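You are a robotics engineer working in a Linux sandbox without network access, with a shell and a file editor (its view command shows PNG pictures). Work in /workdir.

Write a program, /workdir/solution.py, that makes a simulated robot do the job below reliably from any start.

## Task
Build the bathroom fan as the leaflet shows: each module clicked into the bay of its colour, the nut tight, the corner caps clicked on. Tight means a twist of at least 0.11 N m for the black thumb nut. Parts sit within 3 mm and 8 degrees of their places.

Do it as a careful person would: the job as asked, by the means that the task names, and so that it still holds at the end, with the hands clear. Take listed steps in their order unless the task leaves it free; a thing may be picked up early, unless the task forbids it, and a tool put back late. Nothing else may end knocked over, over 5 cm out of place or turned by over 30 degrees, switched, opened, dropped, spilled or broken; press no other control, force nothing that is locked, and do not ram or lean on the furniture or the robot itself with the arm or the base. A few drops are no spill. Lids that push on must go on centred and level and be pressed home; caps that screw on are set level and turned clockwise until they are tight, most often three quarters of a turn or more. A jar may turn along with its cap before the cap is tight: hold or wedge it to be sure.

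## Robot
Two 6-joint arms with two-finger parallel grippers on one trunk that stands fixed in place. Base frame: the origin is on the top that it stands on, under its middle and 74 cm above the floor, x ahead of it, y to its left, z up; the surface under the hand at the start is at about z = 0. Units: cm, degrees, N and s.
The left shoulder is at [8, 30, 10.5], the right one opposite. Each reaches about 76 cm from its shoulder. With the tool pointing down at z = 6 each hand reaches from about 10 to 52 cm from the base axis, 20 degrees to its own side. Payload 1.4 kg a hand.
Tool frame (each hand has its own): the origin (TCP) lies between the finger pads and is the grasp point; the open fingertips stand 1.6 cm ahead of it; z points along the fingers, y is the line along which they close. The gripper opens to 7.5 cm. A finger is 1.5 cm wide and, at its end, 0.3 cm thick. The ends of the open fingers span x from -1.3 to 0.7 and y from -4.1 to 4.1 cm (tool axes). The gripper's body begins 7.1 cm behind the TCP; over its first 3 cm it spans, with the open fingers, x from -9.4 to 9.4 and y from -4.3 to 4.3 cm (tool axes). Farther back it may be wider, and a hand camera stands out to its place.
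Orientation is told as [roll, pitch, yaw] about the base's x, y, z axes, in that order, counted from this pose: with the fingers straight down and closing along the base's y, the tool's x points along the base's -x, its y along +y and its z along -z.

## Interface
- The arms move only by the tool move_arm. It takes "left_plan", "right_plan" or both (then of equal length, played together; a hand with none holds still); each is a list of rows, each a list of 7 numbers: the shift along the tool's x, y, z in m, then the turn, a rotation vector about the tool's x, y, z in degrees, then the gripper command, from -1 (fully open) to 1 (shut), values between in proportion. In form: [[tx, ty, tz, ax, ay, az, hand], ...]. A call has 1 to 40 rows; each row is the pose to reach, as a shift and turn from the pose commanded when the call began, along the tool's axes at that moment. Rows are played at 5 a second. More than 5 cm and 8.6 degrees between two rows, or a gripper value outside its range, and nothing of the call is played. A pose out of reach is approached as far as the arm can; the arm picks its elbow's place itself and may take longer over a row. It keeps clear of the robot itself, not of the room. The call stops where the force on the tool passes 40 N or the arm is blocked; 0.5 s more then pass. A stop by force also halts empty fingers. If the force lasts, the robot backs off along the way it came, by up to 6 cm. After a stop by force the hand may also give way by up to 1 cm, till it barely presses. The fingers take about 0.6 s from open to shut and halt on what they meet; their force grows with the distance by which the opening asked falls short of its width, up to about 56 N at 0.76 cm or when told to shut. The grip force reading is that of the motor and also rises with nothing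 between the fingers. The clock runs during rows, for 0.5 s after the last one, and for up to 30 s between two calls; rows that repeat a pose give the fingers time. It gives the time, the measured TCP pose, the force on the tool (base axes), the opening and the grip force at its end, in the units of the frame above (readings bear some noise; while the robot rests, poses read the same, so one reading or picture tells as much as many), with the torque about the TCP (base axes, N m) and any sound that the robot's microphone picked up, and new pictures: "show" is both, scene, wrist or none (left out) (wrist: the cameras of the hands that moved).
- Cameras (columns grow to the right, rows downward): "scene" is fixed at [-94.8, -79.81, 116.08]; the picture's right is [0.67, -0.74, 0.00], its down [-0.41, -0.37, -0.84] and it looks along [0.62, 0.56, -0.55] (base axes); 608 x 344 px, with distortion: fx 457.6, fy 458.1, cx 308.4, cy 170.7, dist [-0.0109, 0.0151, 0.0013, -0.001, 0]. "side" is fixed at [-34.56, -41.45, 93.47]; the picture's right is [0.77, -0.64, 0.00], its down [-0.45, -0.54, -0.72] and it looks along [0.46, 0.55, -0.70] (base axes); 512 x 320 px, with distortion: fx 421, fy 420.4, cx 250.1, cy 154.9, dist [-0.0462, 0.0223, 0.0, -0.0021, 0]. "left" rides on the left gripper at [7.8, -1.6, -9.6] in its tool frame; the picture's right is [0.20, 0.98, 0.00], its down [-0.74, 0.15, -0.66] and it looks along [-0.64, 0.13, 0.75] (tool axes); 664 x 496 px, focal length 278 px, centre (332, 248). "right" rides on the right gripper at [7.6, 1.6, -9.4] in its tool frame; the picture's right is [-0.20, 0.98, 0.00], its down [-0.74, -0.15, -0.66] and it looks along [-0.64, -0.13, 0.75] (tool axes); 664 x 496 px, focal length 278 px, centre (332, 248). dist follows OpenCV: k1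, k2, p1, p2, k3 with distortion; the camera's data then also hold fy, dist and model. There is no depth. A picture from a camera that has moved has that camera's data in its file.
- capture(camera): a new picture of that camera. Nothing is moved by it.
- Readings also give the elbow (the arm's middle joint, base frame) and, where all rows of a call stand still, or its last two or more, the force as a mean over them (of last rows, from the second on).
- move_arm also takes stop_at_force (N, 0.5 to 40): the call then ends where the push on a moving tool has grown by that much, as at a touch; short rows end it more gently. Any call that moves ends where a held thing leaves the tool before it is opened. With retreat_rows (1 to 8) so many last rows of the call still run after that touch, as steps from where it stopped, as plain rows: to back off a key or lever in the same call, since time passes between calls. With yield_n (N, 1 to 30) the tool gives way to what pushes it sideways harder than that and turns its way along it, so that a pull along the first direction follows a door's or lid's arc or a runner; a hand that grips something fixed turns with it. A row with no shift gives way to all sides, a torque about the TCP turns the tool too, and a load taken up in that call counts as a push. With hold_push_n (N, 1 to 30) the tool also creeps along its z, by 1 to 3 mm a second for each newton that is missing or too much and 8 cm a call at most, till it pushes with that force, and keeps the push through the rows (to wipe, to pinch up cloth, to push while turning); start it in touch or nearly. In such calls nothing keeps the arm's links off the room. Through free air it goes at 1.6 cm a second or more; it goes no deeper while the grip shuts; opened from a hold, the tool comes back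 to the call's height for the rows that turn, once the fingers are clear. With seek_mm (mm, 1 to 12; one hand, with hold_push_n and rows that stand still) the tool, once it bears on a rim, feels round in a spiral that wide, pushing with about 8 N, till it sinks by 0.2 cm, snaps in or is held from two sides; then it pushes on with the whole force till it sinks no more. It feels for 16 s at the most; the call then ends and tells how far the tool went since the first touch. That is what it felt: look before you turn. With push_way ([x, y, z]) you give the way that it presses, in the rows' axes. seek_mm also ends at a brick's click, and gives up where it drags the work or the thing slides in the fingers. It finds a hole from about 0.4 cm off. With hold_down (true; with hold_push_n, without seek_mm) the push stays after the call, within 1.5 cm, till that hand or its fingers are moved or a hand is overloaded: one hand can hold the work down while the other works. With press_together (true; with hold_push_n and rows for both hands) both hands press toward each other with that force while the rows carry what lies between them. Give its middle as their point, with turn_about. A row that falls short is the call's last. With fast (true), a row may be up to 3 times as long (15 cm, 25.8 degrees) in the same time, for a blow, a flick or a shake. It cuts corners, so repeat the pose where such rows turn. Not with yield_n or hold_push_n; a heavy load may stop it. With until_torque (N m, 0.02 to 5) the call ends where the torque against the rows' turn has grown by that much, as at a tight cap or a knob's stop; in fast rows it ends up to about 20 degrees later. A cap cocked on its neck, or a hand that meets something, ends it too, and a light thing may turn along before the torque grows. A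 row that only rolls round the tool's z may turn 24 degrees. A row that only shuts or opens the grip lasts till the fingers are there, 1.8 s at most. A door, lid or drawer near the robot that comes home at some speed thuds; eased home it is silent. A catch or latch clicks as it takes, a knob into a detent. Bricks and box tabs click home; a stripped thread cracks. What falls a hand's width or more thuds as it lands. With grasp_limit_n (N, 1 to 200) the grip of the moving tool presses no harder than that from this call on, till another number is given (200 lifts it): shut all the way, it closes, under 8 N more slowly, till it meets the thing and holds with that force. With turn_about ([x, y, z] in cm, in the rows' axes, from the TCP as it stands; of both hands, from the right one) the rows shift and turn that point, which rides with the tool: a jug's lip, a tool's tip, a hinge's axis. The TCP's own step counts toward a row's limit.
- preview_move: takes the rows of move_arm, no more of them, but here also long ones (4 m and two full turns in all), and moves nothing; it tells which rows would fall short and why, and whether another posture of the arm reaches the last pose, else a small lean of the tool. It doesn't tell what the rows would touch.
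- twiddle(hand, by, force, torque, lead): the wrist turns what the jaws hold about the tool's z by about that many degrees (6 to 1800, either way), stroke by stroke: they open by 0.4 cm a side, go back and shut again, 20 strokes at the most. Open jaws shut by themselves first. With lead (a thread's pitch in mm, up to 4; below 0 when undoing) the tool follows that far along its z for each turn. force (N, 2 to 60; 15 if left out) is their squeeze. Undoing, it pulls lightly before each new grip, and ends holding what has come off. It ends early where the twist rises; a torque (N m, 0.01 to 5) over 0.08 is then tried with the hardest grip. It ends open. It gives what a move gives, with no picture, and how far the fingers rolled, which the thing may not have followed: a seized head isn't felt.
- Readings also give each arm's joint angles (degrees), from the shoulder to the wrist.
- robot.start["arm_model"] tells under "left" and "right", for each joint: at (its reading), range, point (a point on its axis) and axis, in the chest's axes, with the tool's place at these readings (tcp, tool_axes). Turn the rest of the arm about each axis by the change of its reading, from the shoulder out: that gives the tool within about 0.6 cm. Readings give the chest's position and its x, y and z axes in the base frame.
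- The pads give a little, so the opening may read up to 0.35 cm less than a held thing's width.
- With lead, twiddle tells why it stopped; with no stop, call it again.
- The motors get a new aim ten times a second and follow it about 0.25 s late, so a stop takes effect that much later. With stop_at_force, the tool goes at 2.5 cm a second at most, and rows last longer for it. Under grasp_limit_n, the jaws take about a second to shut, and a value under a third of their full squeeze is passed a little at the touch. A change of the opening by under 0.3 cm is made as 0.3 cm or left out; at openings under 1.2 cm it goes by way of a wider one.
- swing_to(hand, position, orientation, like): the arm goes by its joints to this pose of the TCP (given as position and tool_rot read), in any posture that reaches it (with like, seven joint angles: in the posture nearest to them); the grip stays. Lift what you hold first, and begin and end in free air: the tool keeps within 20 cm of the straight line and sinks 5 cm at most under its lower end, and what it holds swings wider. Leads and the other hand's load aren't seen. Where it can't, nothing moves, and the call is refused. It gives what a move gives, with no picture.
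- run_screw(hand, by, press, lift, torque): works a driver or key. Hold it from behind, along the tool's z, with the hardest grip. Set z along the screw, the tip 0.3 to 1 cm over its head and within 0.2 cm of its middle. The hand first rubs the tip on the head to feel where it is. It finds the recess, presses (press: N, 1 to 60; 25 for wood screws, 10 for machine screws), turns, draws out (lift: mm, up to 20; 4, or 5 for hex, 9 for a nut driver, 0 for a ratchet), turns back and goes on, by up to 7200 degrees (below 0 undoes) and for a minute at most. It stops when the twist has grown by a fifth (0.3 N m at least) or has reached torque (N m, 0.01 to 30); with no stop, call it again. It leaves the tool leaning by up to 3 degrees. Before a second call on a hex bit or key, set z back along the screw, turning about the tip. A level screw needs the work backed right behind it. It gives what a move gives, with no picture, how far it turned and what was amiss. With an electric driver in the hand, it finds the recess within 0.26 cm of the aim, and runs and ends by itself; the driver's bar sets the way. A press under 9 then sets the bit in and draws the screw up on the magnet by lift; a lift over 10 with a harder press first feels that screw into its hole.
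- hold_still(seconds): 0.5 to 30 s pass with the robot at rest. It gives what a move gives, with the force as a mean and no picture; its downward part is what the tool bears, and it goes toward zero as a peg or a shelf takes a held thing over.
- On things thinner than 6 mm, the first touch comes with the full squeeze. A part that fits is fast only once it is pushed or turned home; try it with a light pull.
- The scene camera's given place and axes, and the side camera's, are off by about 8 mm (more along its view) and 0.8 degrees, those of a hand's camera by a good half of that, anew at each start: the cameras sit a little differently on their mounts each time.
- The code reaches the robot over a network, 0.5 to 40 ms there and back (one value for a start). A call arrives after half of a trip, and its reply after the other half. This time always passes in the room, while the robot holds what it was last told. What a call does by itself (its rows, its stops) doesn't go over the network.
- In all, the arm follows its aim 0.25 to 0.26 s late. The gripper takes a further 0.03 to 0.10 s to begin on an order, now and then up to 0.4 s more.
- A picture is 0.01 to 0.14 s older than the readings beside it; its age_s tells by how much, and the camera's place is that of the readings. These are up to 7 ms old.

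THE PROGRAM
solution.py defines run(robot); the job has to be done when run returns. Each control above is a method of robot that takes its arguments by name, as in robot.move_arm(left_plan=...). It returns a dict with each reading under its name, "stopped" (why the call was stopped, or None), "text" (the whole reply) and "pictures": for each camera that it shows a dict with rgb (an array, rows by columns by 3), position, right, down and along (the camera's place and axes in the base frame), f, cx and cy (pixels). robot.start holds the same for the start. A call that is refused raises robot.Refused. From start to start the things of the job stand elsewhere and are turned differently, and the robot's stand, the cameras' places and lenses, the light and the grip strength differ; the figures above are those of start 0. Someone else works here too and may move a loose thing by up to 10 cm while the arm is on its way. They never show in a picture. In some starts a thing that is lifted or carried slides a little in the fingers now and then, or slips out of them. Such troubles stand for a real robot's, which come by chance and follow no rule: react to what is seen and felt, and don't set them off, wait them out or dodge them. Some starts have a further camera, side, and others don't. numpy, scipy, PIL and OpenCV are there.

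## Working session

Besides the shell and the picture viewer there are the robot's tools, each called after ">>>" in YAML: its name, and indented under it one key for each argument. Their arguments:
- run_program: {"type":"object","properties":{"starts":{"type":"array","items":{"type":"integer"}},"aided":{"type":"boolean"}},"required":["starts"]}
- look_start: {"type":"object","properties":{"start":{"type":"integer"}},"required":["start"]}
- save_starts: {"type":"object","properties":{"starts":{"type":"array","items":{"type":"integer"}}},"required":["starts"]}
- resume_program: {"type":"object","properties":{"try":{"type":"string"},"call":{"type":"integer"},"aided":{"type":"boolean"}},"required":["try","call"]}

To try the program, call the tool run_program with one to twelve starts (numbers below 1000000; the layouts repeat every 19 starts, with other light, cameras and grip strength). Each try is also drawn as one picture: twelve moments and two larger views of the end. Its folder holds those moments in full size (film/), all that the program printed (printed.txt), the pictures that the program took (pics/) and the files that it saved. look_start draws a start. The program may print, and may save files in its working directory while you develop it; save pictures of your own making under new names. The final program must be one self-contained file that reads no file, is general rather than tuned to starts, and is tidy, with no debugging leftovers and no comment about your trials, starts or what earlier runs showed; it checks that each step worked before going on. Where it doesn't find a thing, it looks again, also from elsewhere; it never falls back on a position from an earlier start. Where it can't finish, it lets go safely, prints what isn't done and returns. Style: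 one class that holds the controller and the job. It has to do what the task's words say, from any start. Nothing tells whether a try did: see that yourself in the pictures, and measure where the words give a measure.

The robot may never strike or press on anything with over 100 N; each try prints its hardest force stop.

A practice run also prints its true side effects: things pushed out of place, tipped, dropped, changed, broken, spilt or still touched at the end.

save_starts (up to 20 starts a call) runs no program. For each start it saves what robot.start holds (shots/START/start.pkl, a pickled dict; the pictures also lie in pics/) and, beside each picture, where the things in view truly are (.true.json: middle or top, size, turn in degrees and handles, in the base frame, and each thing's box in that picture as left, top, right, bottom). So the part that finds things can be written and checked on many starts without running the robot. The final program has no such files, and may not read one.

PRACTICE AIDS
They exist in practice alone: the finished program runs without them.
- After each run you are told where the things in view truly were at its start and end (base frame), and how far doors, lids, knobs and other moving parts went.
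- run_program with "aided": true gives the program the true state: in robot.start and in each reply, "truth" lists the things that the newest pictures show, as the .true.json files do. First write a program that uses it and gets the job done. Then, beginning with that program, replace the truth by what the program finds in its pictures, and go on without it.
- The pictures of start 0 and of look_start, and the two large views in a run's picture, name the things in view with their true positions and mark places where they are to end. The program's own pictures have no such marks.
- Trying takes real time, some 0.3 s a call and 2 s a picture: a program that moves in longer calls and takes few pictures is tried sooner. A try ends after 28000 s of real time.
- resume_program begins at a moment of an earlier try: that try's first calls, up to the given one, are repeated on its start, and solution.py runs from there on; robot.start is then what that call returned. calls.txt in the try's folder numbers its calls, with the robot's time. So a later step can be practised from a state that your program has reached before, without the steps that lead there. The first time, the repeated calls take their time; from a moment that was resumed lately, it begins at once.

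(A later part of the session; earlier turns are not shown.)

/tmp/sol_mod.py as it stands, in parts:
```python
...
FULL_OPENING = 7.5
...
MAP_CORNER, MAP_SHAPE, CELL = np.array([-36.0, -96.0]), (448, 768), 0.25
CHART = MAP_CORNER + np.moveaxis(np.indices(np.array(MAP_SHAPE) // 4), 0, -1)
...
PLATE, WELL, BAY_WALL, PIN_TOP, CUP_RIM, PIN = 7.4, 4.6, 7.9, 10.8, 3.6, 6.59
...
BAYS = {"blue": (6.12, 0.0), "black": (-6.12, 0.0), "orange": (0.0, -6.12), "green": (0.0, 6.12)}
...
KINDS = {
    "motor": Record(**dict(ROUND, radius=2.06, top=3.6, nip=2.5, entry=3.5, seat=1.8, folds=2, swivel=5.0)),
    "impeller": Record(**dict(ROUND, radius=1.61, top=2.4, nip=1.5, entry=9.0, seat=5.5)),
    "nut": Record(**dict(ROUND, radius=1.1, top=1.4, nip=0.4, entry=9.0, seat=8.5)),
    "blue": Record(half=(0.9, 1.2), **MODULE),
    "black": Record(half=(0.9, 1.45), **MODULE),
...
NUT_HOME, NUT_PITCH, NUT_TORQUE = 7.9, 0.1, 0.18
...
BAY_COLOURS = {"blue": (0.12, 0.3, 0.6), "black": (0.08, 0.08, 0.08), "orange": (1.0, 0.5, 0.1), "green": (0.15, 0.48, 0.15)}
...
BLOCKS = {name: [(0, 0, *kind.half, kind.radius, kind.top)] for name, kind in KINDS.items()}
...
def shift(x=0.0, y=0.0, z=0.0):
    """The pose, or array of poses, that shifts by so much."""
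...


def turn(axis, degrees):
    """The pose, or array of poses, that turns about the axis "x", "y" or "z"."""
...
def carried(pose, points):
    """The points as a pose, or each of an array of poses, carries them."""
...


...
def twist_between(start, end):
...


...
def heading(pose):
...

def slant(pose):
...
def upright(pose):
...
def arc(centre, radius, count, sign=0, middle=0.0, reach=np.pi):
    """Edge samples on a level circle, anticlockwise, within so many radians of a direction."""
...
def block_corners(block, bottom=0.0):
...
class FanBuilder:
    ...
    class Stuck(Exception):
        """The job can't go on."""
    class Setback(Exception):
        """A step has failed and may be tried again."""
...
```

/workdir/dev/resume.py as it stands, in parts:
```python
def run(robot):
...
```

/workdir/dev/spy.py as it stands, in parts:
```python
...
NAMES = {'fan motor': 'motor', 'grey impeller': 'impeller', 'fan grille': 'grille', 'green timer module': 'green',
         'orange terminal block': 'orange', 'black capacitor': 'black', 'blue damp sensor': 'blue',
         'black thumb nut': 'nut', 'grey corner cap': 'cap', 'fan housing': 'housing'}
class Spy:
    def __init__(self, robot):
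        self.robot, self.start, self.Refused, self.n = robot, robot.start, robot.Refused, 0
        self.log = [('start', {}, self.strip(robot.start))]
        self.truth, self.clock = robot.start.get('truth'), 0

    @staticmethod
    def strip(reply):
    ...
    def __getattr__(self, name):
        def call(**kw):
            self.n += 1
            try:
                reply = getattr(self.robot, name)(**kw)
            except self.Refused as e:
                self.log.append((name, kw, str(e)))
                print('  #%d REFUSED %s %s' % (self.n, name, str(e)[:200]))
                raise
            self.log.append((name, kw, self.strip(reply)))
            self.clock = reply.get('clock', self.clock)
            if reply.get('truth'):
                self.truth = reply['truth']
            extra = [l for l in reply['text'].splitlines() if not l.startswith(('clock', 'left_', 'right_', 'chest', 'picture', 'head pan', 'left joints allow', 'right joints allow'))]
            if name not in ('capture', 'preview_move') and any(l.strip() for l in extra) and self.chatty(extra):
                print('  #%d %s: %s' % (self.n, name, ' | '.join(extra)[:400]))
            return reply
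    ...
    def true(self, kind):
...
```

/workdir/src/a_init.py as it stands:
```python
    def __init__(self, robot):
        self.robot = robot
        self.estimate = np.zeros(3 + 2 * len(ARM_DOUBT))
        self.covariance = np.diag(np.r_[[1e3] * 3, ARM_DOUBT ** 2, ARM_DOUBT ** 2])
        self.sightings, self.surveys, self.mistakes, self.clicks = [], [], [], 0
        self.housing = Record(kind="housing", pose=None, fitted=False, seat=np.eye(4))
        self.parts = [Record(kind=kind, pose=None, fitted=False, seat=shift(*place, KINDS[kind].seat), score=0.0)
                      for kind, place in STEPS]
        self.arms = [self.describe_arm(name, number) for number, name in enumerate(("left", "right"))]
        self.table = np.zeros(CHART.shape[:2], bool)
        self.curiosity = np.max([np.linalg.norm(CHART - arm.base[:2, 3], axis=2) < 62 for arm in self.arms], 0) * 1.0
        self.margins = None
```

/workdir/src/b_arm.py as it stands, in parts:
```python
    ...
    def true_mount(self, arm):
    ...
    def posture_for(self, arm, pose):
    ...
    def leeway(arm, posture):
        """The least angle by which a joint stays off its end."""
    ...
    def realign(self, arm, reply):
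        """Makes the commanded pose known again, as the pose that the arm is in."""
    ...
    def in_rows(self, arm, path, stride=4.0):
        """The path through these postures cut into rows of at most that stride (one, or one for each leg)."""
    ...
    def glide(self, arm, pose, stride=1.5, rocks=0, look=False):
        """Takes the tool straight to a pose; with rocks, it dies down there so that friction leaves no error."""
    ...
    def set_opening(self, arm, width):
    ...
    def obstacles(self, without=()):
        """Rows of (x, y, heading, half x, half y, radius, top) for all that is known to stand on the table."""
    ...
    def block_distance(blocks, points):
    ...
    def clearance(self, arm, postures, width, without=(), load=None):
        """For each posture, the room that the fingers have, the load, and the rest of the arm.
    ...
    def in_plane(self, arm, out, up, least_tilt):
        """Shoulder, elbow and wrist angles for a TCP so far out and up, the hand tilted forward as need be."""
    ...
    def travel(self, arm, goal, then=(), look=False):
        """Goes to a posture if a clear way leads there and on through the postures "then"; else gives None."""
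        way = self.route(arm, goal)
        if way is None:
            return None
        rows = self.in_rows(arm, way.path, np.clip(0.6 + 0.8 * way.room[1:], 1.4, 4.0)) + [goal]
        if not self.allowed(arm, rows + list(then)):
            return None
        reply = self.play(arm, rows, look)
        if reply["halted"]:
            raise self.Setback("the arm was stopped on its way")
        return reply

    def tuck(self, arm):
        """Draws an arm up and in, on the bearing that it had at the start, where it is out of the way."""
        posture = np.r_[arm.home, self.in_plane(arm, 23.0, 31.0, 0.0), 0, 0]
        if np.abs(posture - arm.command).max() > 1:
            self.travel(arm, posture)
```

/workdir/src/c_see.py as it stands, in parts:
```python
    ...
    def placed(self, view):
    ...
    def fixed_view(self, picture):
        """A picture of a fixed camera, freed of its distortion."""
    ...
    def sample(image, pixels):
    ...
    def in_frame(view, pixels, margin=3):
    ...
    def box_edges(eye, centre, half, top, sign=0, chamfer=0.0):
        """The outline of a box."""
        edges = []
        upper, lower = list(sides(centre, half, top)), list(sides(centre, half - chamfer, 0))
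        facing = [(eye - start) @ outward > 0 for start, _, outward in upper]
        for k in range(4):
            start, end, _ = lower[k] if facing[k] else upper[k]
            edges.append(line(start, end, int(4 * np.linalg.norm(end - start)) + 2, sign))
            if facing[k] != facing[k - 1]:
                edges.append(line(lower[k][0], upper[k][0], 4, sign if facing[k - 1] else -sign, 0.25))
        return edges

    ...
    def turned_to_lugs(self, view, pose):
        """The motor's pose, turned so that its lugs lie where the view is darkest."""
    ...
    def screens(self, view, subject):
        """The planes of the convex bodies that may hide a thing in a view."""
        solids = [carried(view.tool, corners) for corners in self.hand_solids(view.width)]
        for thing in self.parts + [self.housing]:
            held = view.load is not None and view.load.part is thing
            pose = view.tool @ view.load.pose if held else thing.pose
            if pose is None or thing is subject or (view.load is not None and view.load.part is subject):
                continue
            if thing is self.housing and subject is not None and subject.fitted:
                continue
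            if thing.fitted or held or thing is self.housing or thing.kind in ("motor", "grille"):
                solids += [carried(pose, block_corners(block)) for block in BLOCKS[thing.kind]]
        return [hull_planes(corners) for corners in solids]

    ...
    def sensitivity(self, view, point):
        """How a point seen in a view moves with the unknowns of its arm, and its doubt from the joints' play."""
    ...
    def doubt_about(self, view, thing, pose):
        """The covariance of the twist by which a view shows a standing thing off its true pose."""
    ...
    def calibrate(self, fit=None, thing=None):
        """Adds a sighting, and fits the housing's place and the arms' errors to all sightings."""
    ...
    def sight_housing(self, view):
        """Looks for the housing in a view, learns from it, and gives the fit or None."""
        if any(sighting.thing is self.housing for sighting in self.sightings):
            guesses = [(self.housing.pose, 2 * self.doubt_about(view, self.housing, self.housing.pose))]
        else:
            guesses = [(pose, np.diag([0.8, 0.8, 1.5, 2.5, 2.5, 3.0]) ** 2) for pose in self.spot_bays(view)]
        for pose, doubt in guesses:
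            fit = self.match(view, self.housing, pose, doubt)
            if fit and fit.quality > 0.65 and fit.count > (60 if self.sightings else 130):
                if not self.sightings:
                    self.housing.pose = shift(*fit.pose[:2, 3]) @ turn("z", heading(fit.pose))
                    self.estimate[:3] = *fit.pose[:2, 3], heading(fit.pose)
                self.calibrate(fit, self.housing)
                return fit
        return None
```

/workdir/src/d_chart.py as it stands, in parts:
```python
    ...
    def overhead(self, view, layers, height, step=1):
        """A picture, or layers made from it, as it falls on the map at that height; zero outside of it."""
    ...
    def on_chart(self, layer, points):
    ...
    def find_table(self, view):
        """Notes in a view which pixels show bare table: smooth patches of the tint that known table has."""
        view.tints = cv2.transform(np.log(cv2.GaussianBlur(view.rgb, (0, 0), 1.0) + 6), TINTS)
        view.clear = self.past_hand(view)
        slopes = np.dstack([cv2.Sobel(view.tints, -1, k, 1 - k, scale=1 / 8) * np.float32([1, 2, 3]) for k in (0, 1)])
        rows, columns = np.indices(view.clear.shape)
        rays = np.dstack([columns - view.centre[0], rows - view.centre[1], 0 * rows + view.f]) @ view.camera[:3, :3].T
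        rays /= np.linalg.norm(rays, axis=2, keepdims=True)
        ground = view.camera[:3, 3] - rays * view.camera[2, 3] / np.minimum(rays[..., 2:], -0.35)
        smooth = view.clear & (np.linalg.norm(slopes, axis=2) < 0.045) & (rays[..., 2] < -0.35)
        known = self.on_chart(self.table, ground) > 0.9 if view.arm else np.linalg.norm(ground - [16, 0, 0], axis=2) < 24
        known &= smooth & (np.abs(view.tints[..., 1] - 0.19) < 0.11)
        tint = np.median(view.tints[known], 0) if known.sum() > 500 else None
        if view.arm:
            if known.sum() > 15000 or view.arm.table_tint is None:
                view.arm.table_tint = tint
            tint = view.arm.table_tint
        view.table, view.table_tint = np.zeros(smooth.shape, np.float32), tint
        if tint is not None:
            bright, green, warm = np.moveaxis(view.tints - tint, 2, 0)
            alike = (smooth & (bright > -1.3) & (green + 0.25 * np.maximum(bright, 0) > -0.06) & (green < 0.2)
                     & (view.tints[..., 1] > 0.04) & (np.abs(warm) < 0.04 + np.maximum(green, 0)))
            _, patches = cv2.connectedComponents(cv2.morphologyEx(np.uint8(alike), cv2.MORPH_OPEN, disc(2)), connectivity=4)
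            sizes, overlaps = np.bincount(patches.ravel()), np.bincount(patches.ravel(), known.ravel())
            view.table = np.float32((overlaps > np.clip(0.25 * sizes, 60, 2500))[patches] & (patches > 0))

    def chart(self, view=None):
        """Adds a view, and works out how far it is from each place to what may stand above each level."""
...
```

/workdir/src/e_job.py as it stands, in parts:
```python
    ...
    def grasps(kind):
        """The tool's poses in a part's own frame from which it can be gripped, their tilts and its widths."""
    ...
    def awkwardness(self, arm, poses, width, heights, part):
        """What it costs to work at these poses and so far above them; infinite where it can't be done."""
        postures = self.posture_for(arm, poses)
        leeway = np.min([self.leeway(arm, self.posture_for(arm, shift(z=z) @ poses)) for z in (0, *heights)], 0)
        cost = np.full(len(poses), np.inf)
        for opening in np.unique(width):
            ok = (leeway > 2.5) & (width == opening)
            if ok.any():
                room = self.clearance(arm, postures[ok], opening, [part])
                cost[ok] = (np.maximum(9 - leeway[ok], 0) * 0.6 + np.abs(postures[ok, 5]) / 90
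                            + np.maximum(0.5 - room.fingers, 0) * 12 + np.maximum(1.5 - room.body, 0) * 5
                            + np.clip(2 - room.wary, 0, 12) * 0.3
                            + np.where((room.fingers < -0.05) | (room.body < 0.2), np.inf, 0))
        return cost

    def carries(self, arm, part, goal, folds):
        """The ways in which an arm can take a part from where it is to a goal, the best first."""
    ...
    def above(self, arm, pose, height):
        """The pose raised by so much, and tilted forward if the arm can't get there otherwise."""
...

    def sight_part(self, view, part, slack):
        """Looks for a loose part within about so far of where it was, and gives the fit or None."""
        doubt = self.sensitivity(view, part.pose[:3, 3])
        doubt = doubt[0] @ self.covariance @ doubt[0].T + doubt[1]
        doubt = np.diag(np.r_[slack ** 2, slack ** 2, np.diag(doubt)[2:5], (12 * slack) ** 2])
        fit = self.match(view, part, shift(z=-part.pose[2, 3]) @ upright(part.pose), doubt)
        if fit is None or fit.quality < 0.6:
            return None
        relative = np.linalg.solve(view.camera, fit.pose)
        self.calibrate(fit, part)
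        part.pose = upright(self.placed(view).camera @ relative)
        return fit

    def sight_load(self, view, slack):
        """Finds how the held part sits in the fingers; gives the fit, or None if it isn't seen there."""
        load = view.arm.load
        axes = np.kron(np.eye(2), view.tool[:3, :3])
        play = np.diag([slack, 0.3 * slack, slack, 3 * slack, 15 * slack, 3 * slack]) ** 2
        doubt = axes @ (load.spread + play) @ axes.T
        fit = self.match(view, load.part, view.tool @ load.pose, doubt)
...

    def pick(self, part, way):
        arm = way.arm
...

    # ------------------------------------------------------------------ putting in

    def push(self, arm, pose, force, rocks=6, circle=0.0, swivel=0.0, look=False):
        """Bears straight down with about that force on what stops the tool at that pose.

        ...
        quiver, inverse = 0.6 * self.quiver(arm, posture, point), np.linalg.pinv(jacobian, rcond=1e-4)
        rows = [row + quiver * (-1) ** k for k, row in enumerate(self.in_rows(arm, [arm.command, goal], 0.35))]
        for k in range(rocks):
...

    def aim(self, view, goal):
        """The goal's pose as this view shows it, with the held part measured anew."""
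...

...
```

View /workdir/viz/m.png

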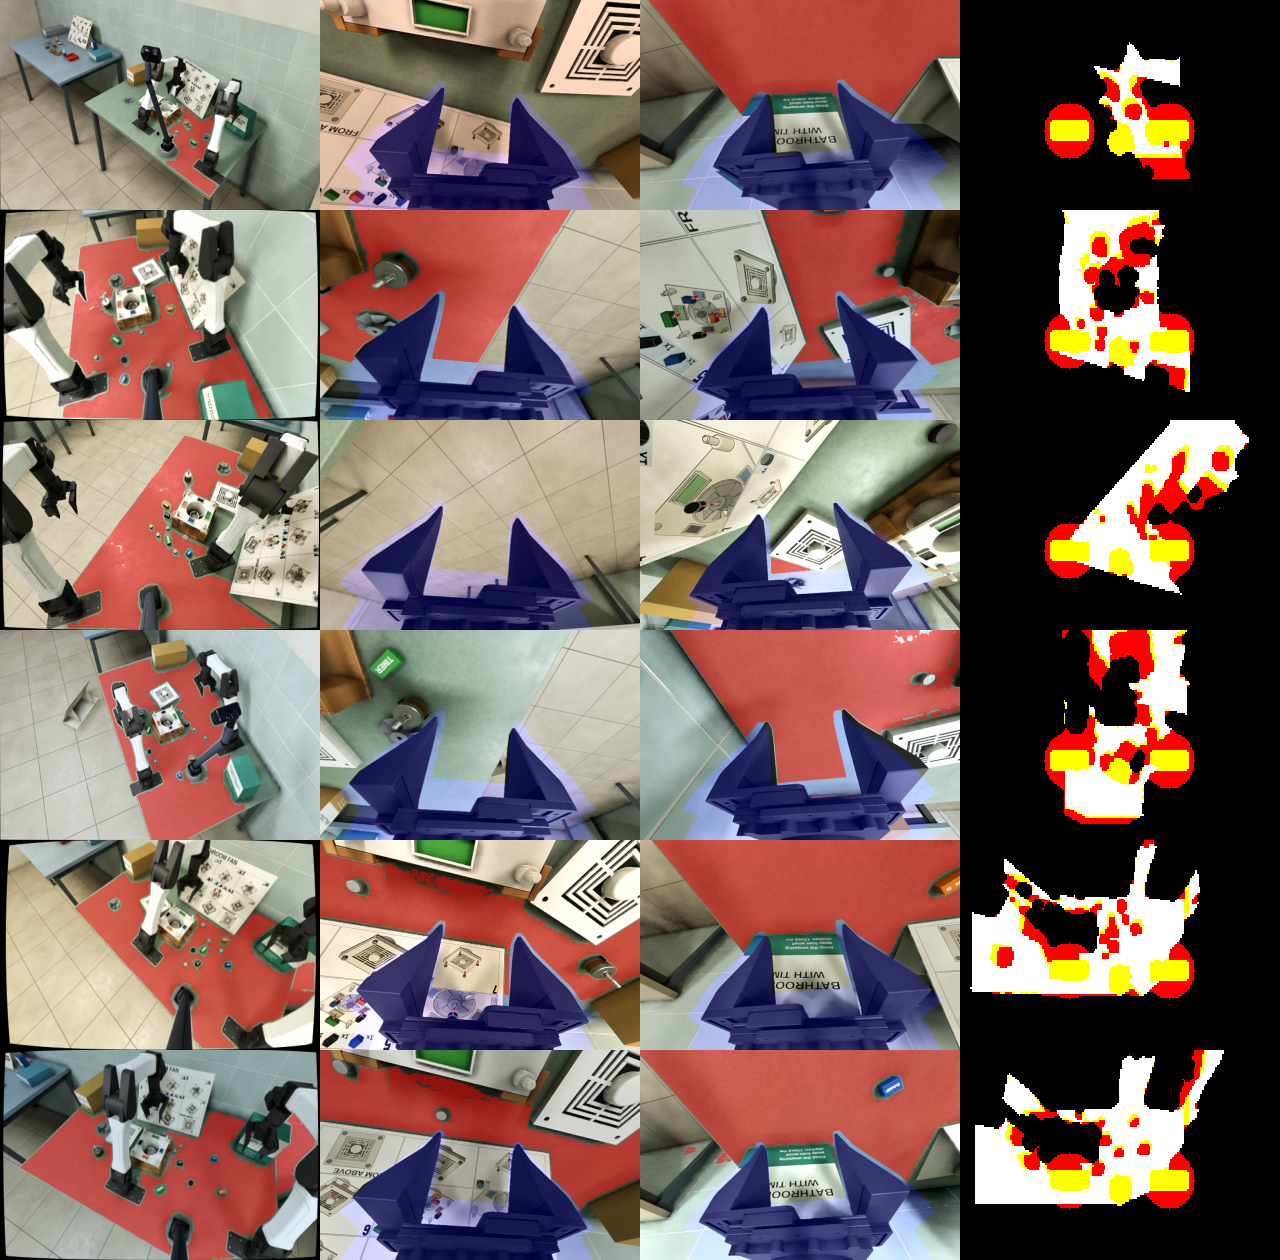

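```bash
cd /workdir && python3 - <<'E'
p='/workdir/src/d_chart.py'; s=open(p).read()
s=s.replace('''            sizes, overlaps = np.bincount(patches.ravel()), np.bincount(patches.ravel(), known.ravel())
            view.table = np.float32((overlaps > np.clip(0.25 * sizes, 60, 2500))[patches] & (patches > 0))
''','''            sizes, overlaps, greens = (np.bincount(patches.ravel(), layer.ravel()) for layer in (alike, known, view.tints[..., 1]))
            good = (overlaps > np.clip(0.25 * sizes, 60, 2500)) | (sizes > view.f) & (greens > max(tint[1] - 0.025, 0.12) * sizes)
            view.table = np.float32(good[patches] & (patches > 0))
''')
open(p,'w').write(s)
p='/workdir/src/a_init.py'; s=open(p).read()
s=s.replace("self.sightings, self.surveys, self.mistakes, self.clicks = [], [], [], 0","self.sightings, self.surveys, self.leads, self.clicks = [], [], [], 0")
s=s.replace(", score=0.0)",")")
s=s.replace("        self.margins = None\n","        self.margins, self.worker = None, self.arms[0]\n")
open(p,'w').write(s)
p='/workdir/src/b_arm.py'; s=open(p).read()
s=s.replace('''        """Goes to a posture if a clear way leads there and on through the postures "then"; else gives None."""
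''','''        """Goes to a posture if a clear way leads there and on through the postures "then"; else gives None."""
''')
a=s.index("    def tuck(")
s=s[:a]+'''    def tuck(self, arm):
        """Draws an arm up and in, on the bearing that it had at the start, where it is out of the way."""
        posture = np.r_[arm.home, self.in_plane(arm, 23.0, 31.0, 0.0), 0, 0]
        if np.abs(posture - arm.command).max() > 1:
            self.travel(arm, posture)

    def engage(self, arm):
        """Makes room for an arm's work."""
        if arm is not self.worker:
            self.tuck(self.worker)
            self.worker = arm
'''
open(p,'w').write(s)
E
git mv 2>/dev/null; mv src/e_job.py src/f_job.py; mv src/d_find.py src/e_find.py
cat > src/e_find.py <<'E'
    # ------------------------------------------------------------------ choosing views

    def lookouts(self, arm, count=24000):
        """A wide choice of postures to take pictures from."""
        low, high = [-140, 14, 7, -12, -25, -110], [140, 54, 36, 35, 25, 110]
        bearing, out, up, tilt, lean, roll = np.random.default_rng(0).uniform(low, high, (count, 6)).T
        bends = np.tile(self.in_plane(arm, *(values[:count // 24] for values in (out, up, tilt))), (24, 1))
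        postures = np.c_[bearing, bends, lean, roll]
        return postures[self.leeway(arm, postures) > 4]

    def in_free_view(self, arm, postures, points):
        """For each posture, which of the points the camera sees past the open hand, and from how far."""
        tool = self.tool(arm, postures)
        eye = (tool @ self.true_mount(arm))[:, None, :3, 3]
        rays = np.float32(points - eye) @ np.float32(tool[:, :3, :3])
        ahead, aside = (np.degrees(np.arctan2(sign * rays[..., k], rays[..., 2])) for k, sign in ((0, -1), (1, arm.side)))
        free = (ahead > 4) & (aside > -38) & (aside < 42) & ((ahead < 33) | (ahead < 50) & (np.abs(aside - 8) < 14))
        distance = np.linalg.norm(rays, axis=-1)
        return free & (eye[..., 2] - points[..., 2] > 0.55 * distance), distance

    def vagueness(self, arm):
        """How far the hand may be from where it is believed to be."""
        return 2.0 / (1 + sum(sighting.view.arm is arm for sighting in self.sightings))

    def safest(self, arm, postures):
        """Those of the postures, not looked from before, that keep clear of all, or else nearest to the known."""
        for survey in self.surveys:
            if survey.arm is arm:
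                postures = postures[np.abs(postures - survey.posture).max(1) > 12]
        if not len(postures):
            return postures
        room = self.clearance(arm, postures, FULL_OPENING)
        wary = np.where(room.all > 2 + self.vagueness(arm), room.wary, -np.inf)
        return postures[wary > min(1.5, max(np.sort(wary)[-12:][0], -12))]

    def view_from(self, arm, postures):
        """Takes a picture from the first of the postures that the arm can get to; None if there is none."""
        self.engage(arm)
        if arm.grip > -1:
            self.set_opening(arm, FULL_OPENING)
        for posture in postures[:8]:
            reply = self.travel(arm, posture, look=True)
            if reply is not None:
                return self.view_of(arm, reply)
        return None

    def facing(self, arm, point, nearest, farthest):
        """Safe postures from which the camera sees a point from so far, past what stands on the table."""
        free, distance = self.in_free_view(arm, arm.lookouts, point[None])
        postures = arm.lookouts[(free & (distance > nearest) & (distance < farthest))[:, 0]][:900]
        eyes = (self.tool(arm, postures) @ self.true_mount(arm))[:, None, :3, 3]
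        lines = point + (eyes - point) * np.linspace(0.25, 0.9, 10)[:, None]
        trunk = np.array([(*arm.base[:2, 3], 0, 0, 0, 4.6, 30.0)])
        return self.safest(arm, postures[self.block_distance(np.vstack([self.obstacles(), trunk]), lines).min(1) > 1.5])

    def arms_near(self, point):
        """The arms, the one that is handier for that point first."""
        return sorted(self.arms, key=lambda arm: max(np.linalg.norm(arm.base[:2, 3] - point[:2]), 42) - 6 * (arm is self.worker))

    def explore(self):
        """Takes the picture that shows most of what is still worth a look; None if nothing is."""
        from_table = cv2.distanceTransform(np.uint8(~self.table), cv2.DIST_L2, 3)
        worth = self.curiosity * np.where(self.table, 0.1, np.exp(-from_table / 8))
        if self.housing.pose is not None:
            worth *= np.exp(-np.linalg.norm(CHART - self.housing.pose[:2, 3], axis=2) / 40)
        points = np.dstack([CHART, 0 * worth])
        worth = cv2.blur(worth * (self.block_distance(self.obstacles(), points) > 0), (3, 3))[1::3, 1::3]
        points, worth = points[1::3, 1::3][worth > 1e-3], worth[worth > 1e-3]
        options = []
        for arm in self.arms:
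            postures = self.safest(arm, arm.lookouts[len(self.surveys) % 7::7])
            free, distance = self.in_free_view(arm, postures, points)
            gains = (free & (distance < 44)) @ worth * (1 if arm is self.worker else 0.25)
            gains /= 1 + np.abs(postures - arm.posture).max(1, initial=0) / 300
            options.append((gains.max(initial=0), arm, postures[np.argsort(-gains)]))
        for gain, arm, postures in sorted(options, key=lambda option: -option[0]):
            view = self.view_from(arm, postures) if gain > 0.03 else None
            if view:
                return view
        return None

    def take_in(self, view):
        """Charts what a view shows, and looks for the parts in it."""
        self.chart(view)
        free, distance = self.in_free_view(view.arm, view.posture[None], np.dstack([CHART, 0 * self.table]).reshape(-1, 3))
        near = (distance < 48).reshape(self.table.shape)
        self.curiosity[near & free.reshape(near.shape)] *= 0.3
        self.curiosity[near & (self.overhead(view, view.table, 0, 4) > 0.7)] *= 0.2
        if self.sightings:
            self.notice(view)

    # ------------------------------------------------------------------ finding the housing

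    def spot_bays(self, view, heights=(-3.0, 0.0, 3.0)):
        """The likeliest poses of the housing, judged by the colours of its bays."""
        found = []
        for height in heights:
            image = cv2.blur(self.overhead(view, view.rgb, PLATE + height, 2), (2, 2))
            colours = image / (cv2.dilate(image, np.ones((9, 9))) + 10)
            likeness = {name: np.maximum(1 - np.linalg.norm(colours - np.float32(colour), axis=2) / 0.5, 0)
                        * (0.3 if name == "black" else 1) * image.any(2) for name, colour in BAY_COLOURS.items()}
            for yaw in range(0, 360, 6):
                places = carried(turn("z", yaw), np.array([[*BAYS[name], 0] for name in likeness]))[:, :2]
                score = sum(np.roll(layer, -np.round(place / (2 * CELL)).astype(int), (0, 1))
                            for layer, place in zip(likeness.values(), places))
                best = np.array(np.unravel_index(np.argmax(score), score.shape))
                found.append((score.max(), shift(*(MAP_CORNER + (best - 0.5) * 2 * CELL), height) @ turn("z", yaw)))
        return sorted(found, key=lambda entry: -entry[0])[:3]

    def find_housing(self, views):
        """Goes to look where these views suggest the housing, then all over, till a hand's camera has it."""
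        hints = sorted((self.spot_bays(view, [0.0])[0] for view in views), key=lambda hint: -hint[0])
        places = [pose[:3, 3] + [0, 0, PLATE] for score, pose in hints[:2] if score > 0.9]
        for attempt in range(24):
            view = None
            if attempt < 2 * len(places):
                place = places[attempt // 2]
                arm = self.arms_near(place)[0]
                postures = self.facing(arm, place, 22, 36)
                view = self.view_from(arm, postures[np.argsort(np.abs(postures - arm.posture).max(1))])
            view = view or self.explore()
            if view is None:
                break
            self.measure_fingers(view)
            found = self.sight_housing(view)
            self.take_in(view)
            if found:
                return
        raise self.Stuck("the housing wasn't found")

    def learn_arm(self, arm, count=6):
        """Views the housing, once for all, from the postures that tell the most about the arm's errors."""
        for _ in range(0 if arm.known else count):
            self.engage(arm)
            postures, worth = self.facing(arm, self.housing.pose[:3, 3] + [0, 0, PLATE + 1], 14, 34)[:200], []
            for posture in postures:
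                view = self.placed(Record(arm=arm, posture=posture))
                noise = self.sensitivity(view, self.housing.pose[:3, 3])[1] + np.diag([0.03] * 3 + [0.15] * 3) ** 2
                doubt = self.doubt_about(view, self.housing, self.housing.pose)
                worth.append(np.linalg.slogdet(doubt + noise)[1] - np.linalg.slogdet(noise)[1]
                             - np.abs(posture - arm.posture).max() / 100)
            view = self.view_from(arm, postures[np.argsort(worth)[::-1]])
            if view is None:
                break
            self.measure_fingers(view)
            self.sight_housing(view)
            self.take_in(view)
        arm.known = True

    # ------------------------------------------------------------------ finding the parts

    def spot_parts(self, view):
        return []

    def sight_part(self, view, part, slack, yaws=(0,)):
        """Looks for a loose part within about so far of its pose, turned by these yaws; gives the fit or None."""
        slope, play = self.sensitivity(view, part.pose[:3, 3])
        doubt = np.diag(slope @ self.covariance @ slope.T + play)
        doubt = np.diag(np.r_[slack ** 2, slack ** 2, doubt[2:5], min(12 * slack, 12) ** 2])
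        standing = shift(z=-part.pose[2, 3]) @ upright(part.pose)
        fits = [fit for fit in (self.match(view, part, standing @ turn("z", yaw), doubt) for yaw in yaws) if fit]
        fit = max(fits, key=lambda fit: fit.quality, default=None)
        if fit and part.kind == "motor" and len(yaws) > 1:
            fit = self.match(view, part, self.turned_to_lugs(view, fit.pose), doubt * np.diag([0.1, 0.1, 1, 1, 1, 0.1]))
        return fit if fit and fit.quality > 0.6 else None

    def place_part(self, part, fit):
        relative = np.linalg.solve(fit.view.camera, fit.pose)
        self.calibrate(fit, part)
        part.pose = upright(self.placed(fit.view).camera @ relative)

    def missing(self, kind):
        return [part for part in self.parts if part.kind == kind and part.pose is None]

    def notice(self, view):
        """Forgets the parts whose places are bare, and follows up what looks like a missing one."""
        for part in self.parts:
            if part.pose is not None and not part.fitted:
                pixels = self.pixels(view, carried(part.pose, arc([0, 0, 0.7], 1.5 * self.vagueness(view.arm), 8)[:, :3]))
                if self.in_frame(view, pixels).all() and self.sample(view.table, pixels).min() > 0.9:
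                    self.lose(part, part.pose)
        for lead in self.spot_parts(view):
            twin = next((old for old in self.leads if old.kind == lead.kind
                         and np.linalg.norm(old.pose[:2, 3] - lead.pose[:2, 3]) < 2.5), None)
            if twin is None:
                self.leads.append(lead)
            else:
                twin.pose, twin.score, lead = lead.pose, max(twin.score, lead.score), twin
            if self.missing(lead.kind) and np.linalg.norm(lead.pose[:3, 3] - view.camera[:3, 3]) < 27 + 12 * (lead.kind == "grille"):
                shape = KINDS[lead.kind]
                fit = self.sight_part(view, lead, 0.9, np.arange(0, 360 / shape.folds, 90 if lead.kind == "motor" else 30))
                if fit and fit.quality > 0.7 and fit.share > 0.7:
                    self.place_part(self.missing(lead.kind)[0], fit)
            self.leads = [lead for lead in self.leads if self.block_distance(self.obstacles(), lead.pose[None, :3, 3])[0] > 0.3]

    def lose(self, part, last_pose):
        """Gives a part up as missing, and has the search begin around where it was."""
        part.pose = None
        self.curiosity += 0.2 + 30 * np.exp(-(np.linalg.norm(CHART - last_pose[:2, 3], axis=2) / 12) ** 2)

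    def locate(self, parts, patience):
        """Looks around, in at most so many pictures, till these parts are found; tells whether they are."""
        for _ in range(patience):
            kinds = {part.kind for part in parts if part.pose is None}
            if not kinds:
                break
            leads, view = [lead for lead in self.leads if lead.kind in kinds and lead.score > 0.2], None
            if leads:
                lead = max(leads, key=lambda lead: lead.score)
                lead.score *= 0.5
                point = lead.pose[:3, 3] + [0, 0, 1]
                for arm in self.arms_near(point):
                    postures = self.facing(arm, point, *((22, 34) if lead.kind == "grille" else (14, 24)))
                    view = view or self.view_from(arm, postures[np.argsort(np.abs(postures - arm.posture).max(1))])
            else:
                view = self.explore()
                if view is None:
                    break
            if view is not None:
                self.take_in(view)
        return all(part.pose is not None for part in parts)
E
python3 - <<'E'
p='/workdir/src/c_see.py'; s=open(p).read()
s=s.replace("for pose in self.spot_bays(view)]","for score, pose in self.spot_bays(view) if score > 1.3]")
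s=s.replace('''        edges = []
        for side in (1, -1):
            front, back''','''        if len(view.arm.fingers) > 2:
            return None
        edges = []
        for side in (1, -1):
            front, back''')
s=s.replace("if thing is self.housing and subject is not None and subject.fitted:","if thing is self.housing and subject.fitted:")
open(p,'w').write(s)
p='/workdir/src/f_job.py'; s=open(p).read()
a=s.index("    def sight_part("); b=s.index("    def sight_load(")
s=s[:a]+s[b:]
s=s.replace("np.clip(2 - room.wary, 0, 12) * 0.3","np.clip(2 - room.wary, 0, 12) * 0.7")
a=s.index("    def pick("); b=s.index("    # ------------------------------------------------------------------ putting in")
s=s[:a]+'''    def follow_part(self, arm, reply, part, slack):
        """Measures the part anew in a reply's picture, and gives the fit."""
        fit = self.sight_part(self.view_of(arm, reply), part, slack)
        if fit is None:
            self.lose(part, part.pose)
            raise self.Setback(f"the {part.kind} part isn't where it was")
        self.place_part(part, fit)
        return fit

    def pick(self, part, way):
        """Picks a part up in that way; gives False if the arm can't get there."""
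        arm = way.arm
        hover = self.above(arm, part.pose @ way.grasp, self.headroom(part))
        reply = self.travel(arm, self.posture_for(arm, hover), then=[self.posture_for(arm, part.pose @ way.grasp)], look=True)
        if reply is None:
            return False
        self.follow_part(arm, reply, part, 0.4 + self.vagueness(arm))
        self.set_opening(arm, way.width + 1.6)
        self.glide(arm, shift(z=1.2) @ part.pose @ way.grasp)
        for _ in range(3):
            fit = self.follow_part(arm, self.glide(arm, part.pose @ way.grasp, rocks=8, look=True), part, 0.3)
            miss = np.linalg.solve(part.pose @ way.grasp, self.tool(arm))[:3, 3]
            if (np.abs(miss) < [0.15, 0.25, 0.15]).all():
                break
        held = np.linalg.solve(self.tool(arm), part.pose)
        held[:3, 3] -= [0, (held @ [0, 0, KINDS[part.kind].nip + 0.5, 1])[1], 0]
        axes = np.kron(np.eye(2), self.tool(arm)[:3, :3])
        self.set_opening(arm, 0)
        arm.load = Record(part=part, pose=held, width=way.width - 0.1,
                          spread=axes.T @ fit.spread @ axes + np.diag([0.03, 0.08, 0.03, 0.5, 0.5, 2.0]) ** 2)
        part.pose = None
        self.watch_load(arm, self.glide(arm, self.above(arm, self.tool(arm), 3.0), look=True))
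        return True

    def watch_load(self, arm, reply):
        """Makes sure that the part is in the fingers, measures it there, and gives the view."""
        view = self.view_of(arm, reply)
        if abs(arm.width - arm.load.width) > 0.35 or not (self.sight_load(view, 0.03) or self.sight_load(view, 0.3)):
            raise self.Setback(f"the {arm.load.part.kind} part isn't held as it should be")
        return view

    def carry(self, arm, goal, height):
        """Brings the held part to so far above a pose."""
        hover = self.above(arm, goal @ np.linalg.inv(arm.load.pose), height)
        reply = self.travel(arm, self.posture_for(arm, hover), look=True)
        if reply is None:
            raise self.Setback("no clear way leads on")
        self.watch_load(arm, reply)

    def release(self, arm):
        """Lets go of the held part where it is, and lifts the hand off it."""
        load = arm.load
        self.push(arm, self.tool(arm), 0, rocks=0)
        load.part.pose, arm.load = self.tool(arm) @ load.pose, None
        self.set_opening(arm, load.width + 1.0)
        self.glide(arm, self.above(arm, self.tool(arm), self.headroom(load.part)))

    def set_down(self, arm, spot):
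        self.carry(arm, spot, 2.5)
        self.glide(arm, shift(z=0.4) @ spot @ np.linalg.inv(arm.load.pose))
        self.bear(arm, spot, -0.1, 4)
        self.release(arm)

    def free_spots(self, part, arms):
        """Places on the table with room for a part, those that these arms reach best first."""
        points = np.dstack([CHART, 0 * self.table])[::3, ::3].reshape(-1, 3)
        size = np.hypot(*np.vstack([block_corners(block) for block in BLOCKS[part.kind]])[:, :2].T).max()
        room = np.minimum(self.on_chart(self.margins[0], points), self.block_distance(self.obstacles([part]), points)) - size
        cost = np.maximum(6 - room, 0) * 2 + sum(np.abs(np.linalg.norm(points - arm.base[:3, 3], axis=1) - 29) ** 2 / 20 for arm in arms)
        return [shift(*points[k]) for k in np.argsort(cost) if room[k] > 1.5]

    def fetch(self, part):
        """Picks a part up so that it can be put in, and gives the way; None if it was first moved to a better place."""
        seat = self.housing.pose @ part.seat
        fitters = [arm for arm in self.arms_near(seat[:3, 3]) if np.linalg.norm((seat - arm.base)[:2, 3]) < 54]
        self.engage(fitters[0])
        ways = sorted((way for arm in fitters for way in self.carries(arm, part, seat, KINDS[part.kind].folds)[:6]),
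                      key=lambda way: way.cost + 3 * (way.arm is not self.worker))
        if not ways or ways[0].cost > 9 and not part.moved:
            if self.relay(part, fitters, ways[0].cost - 3 if ways else np.inf):
                return None
        for way in ways:
            self.learn_arm(way.arm)
            self.engage(way.arm)
            if self.pick(part, way):
                return way
        if not self.relay(part, fitters, np.inf):
            raise self.Stuck(f"no arm can get the {part.kind} part to its place")
        return None

    def relay(self, part, fitters, dearest):
        """Moves a part to a spot from which it can be put in at less than that cost; tells whether it did."""
        for arm in self.arms_near(part.pose[:3, 3]):
            self.engage(arm)
            for spot in self.free_spots(part, [arm, fitters[0]])[:24:4]:
                for way in self.carries(arm, part, spot, 8)[:3]:
                    if way.cost < dearest + 3 and self.pick(part, way):
                        self.set_down(arm, way.goal)
                        part.moved = True
                        return True
        return False

    @staticmethod
    def headroom(part):
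        """How far the fingers have to rise from a part to be clear of it."""
        return max(4.0, max(block[-1] for block in BLOCKS[part.kind]) - KINDS[part.kind].nip + 0.6)

'''+s[b:]
a=s.index("    def aim(")
s=s[:a]+'''    def bear(self, arm, goal, height, force, **motion):
        """Pushes the held part down on what stops it so high over its goal, and tells how high it is then."""
        if self.push(arm, goal @ shift(z=height) @ np.linalg.inv(arm.load.pose), force, **motion)["halted"]:
            raise self.Setback("the hand was stopped")
        return np.linalg.solve(goal, self.tool(arm) @ arm.load.pose)[2, 3]

    def aim(self, view, seat):
        """A seat's pose as this view shows it, judged by the housing or by the grille on it."""
        mark = next((part for part in self.parts if part.kind == "grille" and part.fitted), self.housing)
        doubt = self.doubt_about(view, self.housing, mark.pose) + np.diag([0.1, 0.1, 0.03, 0.2, 0.2, 0.6]) ** 2
        fit = self.match(view, mark, mark.pose, doubt)
        return (fit.pose if fit and fit.quality > 0.5 else mark.pose) @ np.linalg.solve(mark.seat, seat)

    def line_up(self, arm, seat, height):
        """Holds the part so high over its seat, and gives the seat's pose as it is seen from there."""
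        target = self.housing.pose @ seat
        for attempt in range(5):
            lift = height + (1.0 if attempt == 0 else 0)
            reply = self.glide(arm, target @ shift(z=lift) @ np.linalg.inv(arm.load.pose), rocks=10, look=True)
            target = self.aim(self.watch_load(arm, reply), seat)
            miss = np.linalg.solve(target, self.tool(arm) @ arm.load.pose)
            if attempt and np.hypot(*miss[:2, 3]) < 0.09:
                break
        return target

    def work_in(self, arm, target):
        """Lowers the held part on its opening and stirs it till it sinks in; tells how high it is left."""
        shape = KINDS[arm.load.part.kind]
        rim = shape.entry - shape.seat
        height = self.bear(arm, target, rim - 0.15, 4)
        for circle, enough in ((0.3, 0.55), (0.5, min(0.45, 0.6 * rim))):
            if height > rim - enough:
                height = self.bear(arm, target, rim - 0.2, 5, rocks=34, circle=circle, swivel=shape.swivel)
        last = rim - 0.3
        while last > height > 0.1:
            last, height = height - 0.1, self.bear(arm, target, max(height - 0.7, 0), 5, rocks=8, swivel=shape.swivel / 3)
        return height

    def press_home(self, arm, target, clicks):
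        """Presses ever harder on the held part till it clicks; tells whether it did."""
        for force in (10, 15, 20, 26):
            if self.clicks == clicks:
                self.bear(arm, target, 0, force, rocks=8)
        return self.clicks > clicks

    def press_top(self, arm, target, clicks):
        """Lets go of a part that is in its place and presses on it with the shut fingers; takes it again if it doesn't click."""
        load, grasp = arm.load, self.tool(arm)
        self.release(arm)
        self.set_opening(arm, 0)
        on_top = grasp.copy()
        on_top[:3, 3] = (target @ [0, 0, KINDS[load.part.kind].top + 0.1, 1])[:3] - 1.55 * grasp[:3, 2]
        self.glide(arm, shift(z=0.5) @ on_top, rocks=8)
        for force in (12, 20, 28, 35):
            if self.clicks == clicks:
                self.push(arm, on_top, force)
        self.glide(arm, self.above(arm, on_top, 3.0))
        if self.clicks == clicks:
            self.set_opening(arm, load.width + 1.2)
            self.glide(arm, target @ np.linalg.inv(load.pose), rocks=8)
            self.set_opening(arm, 0)
            arm.load, load.part.pose = load, None
        return self.clicks > clicks

    def put_in(self, arm, part):
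        shape = KINDS[part.kind]
        rim, clicks = shape.entry - shape.seat, self.clicks
        self.carry(arm, self.housing.pose @ part.seat, rim + 3)
        for attempt in range(5):
            target = self.line_up(arm, part.seat, rim + 0.35)
            height = self.work_in(arm, target)
            if shape.clicks:
                done = height < 0.5 and (self.press_home(arm, target, clicks)
                                         or height < 0.2 and attempt > 0 and self.press_top(arm, target, clicks))
            else:
                done = height < 0.25 + 0.2 * (rim > 1) and self.bear(arm, target, 0, 9) < 0.2
            if done:
                if arm.load:
                    self.release(arm)
                part.fitted, part.pose = True, self.housing.pose @ part.seat
                return
        raise self.Setback(f"the {part.kind} part doesn't go in")

    # ------------------------------------------------------------------ the nut

    def stroke(self, arm, nut):
        """The longest run of the tool's poses, clockwise, in which the arm can grip the nut and turn it."""
        poses, tilts, widths = self.grasps("nut")
        costs = self.awkwardness(arm, nut.pose @ shift(z=-0.3) @ poses, widths + 1.0, [0.6], nut)
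        runs = []
        for tilt in np.unique(tilts):
            ring, fine = np.tile(poses[tilts == tilt], (2, 1, 1))[::-1], np.tile(costs[tilts == tilt] < 5, 2)[::-1]
            for first in range(len(ring) // 2):
                count = int(np.cumprod(fine[first:first + 14]).sum())
                runs.append((count - abs(tilt) / 4, ring[first:first + count]))
        return max(runs, key=lambda run: run[0] * (len(run[1]) > 2))[1]

    def tighten(self, arm, nut):
        """Turns the nut down stroke by stroke, till the twist has grown by enough."""
        stroke, twists, turned = self.stroke(arm, nut), [], 0
        if len(stroke) < 3:
            raise self.Stuck("the hand has no room to turn the nut")
        width, needed = 2 * KINDS["nut"].radius, (KINDS["nut"].seat - NUT_HOME) / NUT_PITCH * 360
        if not self.travel(arm, self.posture_for(arm, self.above(arm, nut.pose @ stroke[0], 2.5))):
            raise self.Setback("no clear way leads to the nut")
        while turned < 1.6 * needed:
            reply = self.glide(arm, nut.pose @ stroke[0], rocks=8, look=True)
            place = self.aim(self.view_of(arm, reply), nut.seat)
            self.glide(arm, place @ stroke[0], rocks=6)
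            self.set_opening(arm, 0)
            if abs(arm.width - width + 0.1) > 0.35:
                raise self.Stuck("the nut is no longer on the shaft")
            for angle in np.arange(10, 15 * len(stroke) - 14, 10):
                turned += 10
                nut.seat[2, 3] = max(nut.seat[2, 3] - NUT_PITCH / 36, NUT_HOME)
                reply = self.push(arm, place @ turn("z", -angle) @ stroke[0], 3, rocks=0, stride=2.0)
                twists.append(reply[arm.name + "_ft_torque"][2])
                self.note("twist", turned, twists[-1])
                tight = len(twists) > 10 and np.mean(twists[-2:]) > np.median(twists) + NUT_TORQUE
                if tight:
                    break
            self.push(arm, self.tool(arm), 0, rocks=0)
            self.set_opening(arm, width + 1.0)
            nut.pose = self.housing.pose @ nut.seat
            if tight:
                self.glide(arm, self.above(arm, self.tool(arm), 4.0))
                return
            back = [place @ turn("z", -step) @ stroke[0] for step in np.arange(angle, 0, -10)]
            self.play(arm, self.in_rows(arm, [arm.command, *self.posture_for(arm, np.array(back))]))
        raise self.Stuck("the nut doesn't get tight")

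    # ------------------------------------------------------------------ the job

    def recover(self):
        """Brings the working hand, empty and open, up into free air."""
        arm = self.worker
        load = arm.load
        if load and abs(arm.width - load.width) > 0.6 and arm.width < load.width:
            self.lose(load.part, self.tool(arm))
            arm.load = load = None
        self.glide(arm, self.above(arm, self.tool(arm), 4.0))
        if load:
            for spot in self.free_spots(load.part, [arm])[:40:2]:
                spots = spot @ turn("z", np.arange(0, 360, 30))
                costs = self.awkwardness(arm, spots @ np.linalg.inv(load.pose), np.full(len(spots), load.width + 1), [2.0], load.part)
                if np.isfinite(costs.min()):
                    self.set_down(arm, spots[np.argmin(costs)])
                    break

    def fit(self, part):
        """Finds a part, fetches it and puts it in, beginning anew after a setback."""
        for _ in range(8):
            try:
                if self.worker.load:
                    self.recover()
                if not self.locate([part], 40):
                    raise self.Stuck(f"the {part.kind} part wasn't found")
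                way = self.fetch(part)
                if way:
                    part.seat = upright(np.linalg.solve(self.housing.pose, way.goal))
                    self.put_in(way.arm, part)
                    if part.kind == "nut":
                        self.tighten(way.arm, part)
                    return
            except self.Setback as setback:
                print("Setback:", setback)
                if not self.worker.load:
                    self.recover()
        raise self.Stuck(f"the {part.kind} part couldn't be put in")

    def get_bearings(self):
        """Charts the table, finds the housing and the parts, and learns the arms' errors."""
        pictures = self.robot.start["pictures"]
        views = [self.fixed_view(pictures[name]) for name in ("scene", "side") if name in pictures]
        for view in views + [self.view_of(arm, self.robot.start) for arm in self.arms]:
            self.chart(view)
        for arm in self.arms:
            self.realign(arm, self.robot.start)
            self.tuck(arm)
        for name in ("scene", "side"):
            if name in pictures:
                views.append(self.fixed_view(self.robot.capture(camera=name)["pictures"][name]))
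                self.chart(views[-1])
        self.find_housing(views)
        self.learn_arm(self.worker)
        self.locate(self.parts, 40)

    def build(self):
        self.get_bearings()
        for part in self.parts:
            self.fit(part)
        self.tuck(self.worker)
'''
s=s.replace("def push(self, arm, pose, force, rocks=6, circle=0.0, swivel=0.0, look=False):","def push(self, arm, pose, force, rocks=6, circle=0.0, swivel=0.0, stride=0.35, look=False):")
s=s.replace("rows = [row + quiver * (-1) ** k for k, row in enumerate(self.in_rows(arm, [arm.command, goal], 0.35))]","rows = [row + quiver * (-1) ** k * bool(rocks) for k, row in enumerate(self.in_rows(arm, [arm.command, goal], stride))]")
open(p,'w').write(s)
p='/workdir/src/a_init.py'; s=open(p).read()
s=s.replace("fitted=False, seat=shift(*place","fitted=False, moved=False, seat=shift(*place")
open(p,'w').write(s)
E
cat > dev/aid.py <<'E'
class Aided(FanBuilder):
    cheat = True

    def spot_parts(self, view):
        if not self.cheat:
            return super().spot_parts(view)
        leads = []
        for t in view.truth or []:
            kind = NAMES.get(t['name'])
            if kind in KINDS and t['foot_top_z'][0] < 0.5:
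                h = self.robot.housing0
                pose = self.housing.pose @ np.linalg.inv(shift(*h['centre'][:2]) @ turn('z', h['yaw'])) @ shift(*t['centre'][:2])
                pose = shift(*pose[:2, 3])
                px = self.pixels(view, pose[None, :3, 3])
                if self.in_frame(view, px, 10).all() and self.sample(np.float32(view.clear), px)[0] > 0.9 and np.linalg.norm(pose[:3, 3] - view.camera[:3, 3]) < 48:
                    leads.append(Record(kind=kind, pose=pose, score=1.0, fitted=False))
        return [l for l in leads if self.block_distance(self.obstacles(), l.pose[None, :3, 3])[0] > 0.3]

    def view_of(self, arm, reply):
        view = super().view_of(arm, reply)
        view.n = self.robot.n
        view.truth = reply.get('truth')
        jpg = cv2.imencode('.png', view.rgb.astype(np.uint8))[1]
        self.kept = getattr(self, 'kept', []) + [Record(**{**vars(view), 'image': None, 'rgb': None, 'png': jpg, 'load': view.load and Record(**vars(view.load)), 'survey': False})]
        return view

    def take_in(self, view):
        self.kept[-1].survey = True
        print('#%d survey %s' % (view.n, view.arm.name), view.posture.round(), 'cam', view.camera[:3, 3].round(), 'miss', [p.kind for p in self.parts if p.pose is None])
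        super().take_in(view)

    def measure_fingers(self, view):
        fit = super().measure_fingers(view)
        if fit:
            print('#%d fingers q %.2f' % (view.n, fit.quality), view.arm.fingers[-1][0] if view.arm.fingers else None)
        return fit

    def match(self, view, thing, expected, doubt):
        fit = super().match(view, thing, expected, doubt)
        if fit:
            tw = twist_between(expected, fit.pose)
            print('#%d %s q%.2f n%d off %s %s' % (view.n, thing.kind, fit.quality, fit.count, ' '.join('%.2f' % x for x in tw[:3]), ' '.join('%.1f' % x for x in tw[3:])))
        else:
            print('#%d %s q0.00 not in view' % (view.n, thing.kind))
        return fit

    def place_part(self, part, fit):
        new = part.pose is None
        super().place_part(part, fit)
        t = self.robot.true(part.kind)
        if new and t and self.robot.housing0:
            h = self.robot.housing0
            p = shift(*h['centre'][:2]) @ turn('z', h['yaw']) @ np.linalg.inv(self.housing.pose) @ part.pose
            t = min(t, key=lambda t: np.linalg.norm(p[:2, 3] - t['centre'][:2]))
            fold = 360 / KINDS[part.kind].folds
            print('   FOUND %s q%.2f err' % (part.kind, fit.quality), p[:2, 3] - t['centre'][:2], 'z %.2f' % p[2, 3], 'yaw err %.1f' % ((heading(p) - t['yaw'] + fold / 2) % fold - fold / 2) if fold > 40 else '')

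    def push(self, arm, pose, force, rocks=6, **kw):
        kw['look'] = rocks > 0 and self.watch
        self.last_push = super().push(arm, pose, force, rocks, **kw)
        return self.last_push
    watch = True

    def bear(self, arm, goal, height, force, **motion):
        h = super().bear(arm, goal, height, force, **motion)
        t = self.robot.true(arm.load.part.kind)
        t = min(t, key=lambda t: np.linalg.norm(goal[:3, 3] - t['centre'])) if t else None
        here = twist_between(np.eye(4), np.linalg.solve(goal, self.tool(arm) @ arm.load.pose))
        print('#%d   bear %s h%.2f F%d c%.1f -> Fz %.0f at' % (self.robot.n, arm.load.part.kind, height, force, motion.get('circle', 0), self.last_push[arm.name + '_force'][2]), here[:3], t and ('true h %.1f' % (t['foot_top_z'][0] - KINDS[arm.load.part.kind].seat), t['yaw'], t['tilt']))
        return h

    def pick(self, part, way):
        print('#%d ===== pick %s %s cost %.1f tilt %.0f w %.1f t=%.0f' % (self.robot.n, part.kind, way.arm.name, way.cost, 180 - slant(way.grasp), way.width, self.robot.clock), part.pose[:2, 3], '->', way.goal[:3, 3])
        return super().pick(part, way)

    def dump(self, name='state.pkl'):
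        d = {k: v for k, v in vars(self).items() if k != 'robot'}
        d['surveys'] = [Record(**{**vars(s), 'table': np.uint8(s.table), 'clear': None}) for s in self.surveys]
        pickle.dump(d, open(name, 'wb'))

    def note(self, *a):
        print('#%d' % self.robot.n, *a)
E
python3 - <<'E'
p='/workdir/dev/spy.py'; s=open(p).read()
s=s.replace("        self.truth, self.clock = robot.start.get('truth'), 0\n","        self.truth, self.clock = robot.start.get('truth'), 0\n        self.housing0 = (self.true('housing') or [None])[0]\n")
s=s.replace("                self.truth = reply['truth']\n","                self.truth = reply['truth']\n                self.housing0 = self.housing0 or (self.true('housing') or [None])[0]\n")
open(p,'w').write(s)
E
cat > dev/job.py <<'E'
def main(b, spy):
    try:
        b.build()
        print('DONE t=%.0f' % spy.clock)
    except b.Stuck as e:
        print('STUCK', e)
E
cat > dev/show.sh <<'E'
#!/bin/bash
grep -v " q[01]\.[0-9]* n\| q0.00\| twist \|fingers q" /workdir/runs/$1*/dev.txt | cut -c1-${2:-200}
E
chmod +x dev/show.sh; dev/go.sh job
```

```text
1798 lines
```

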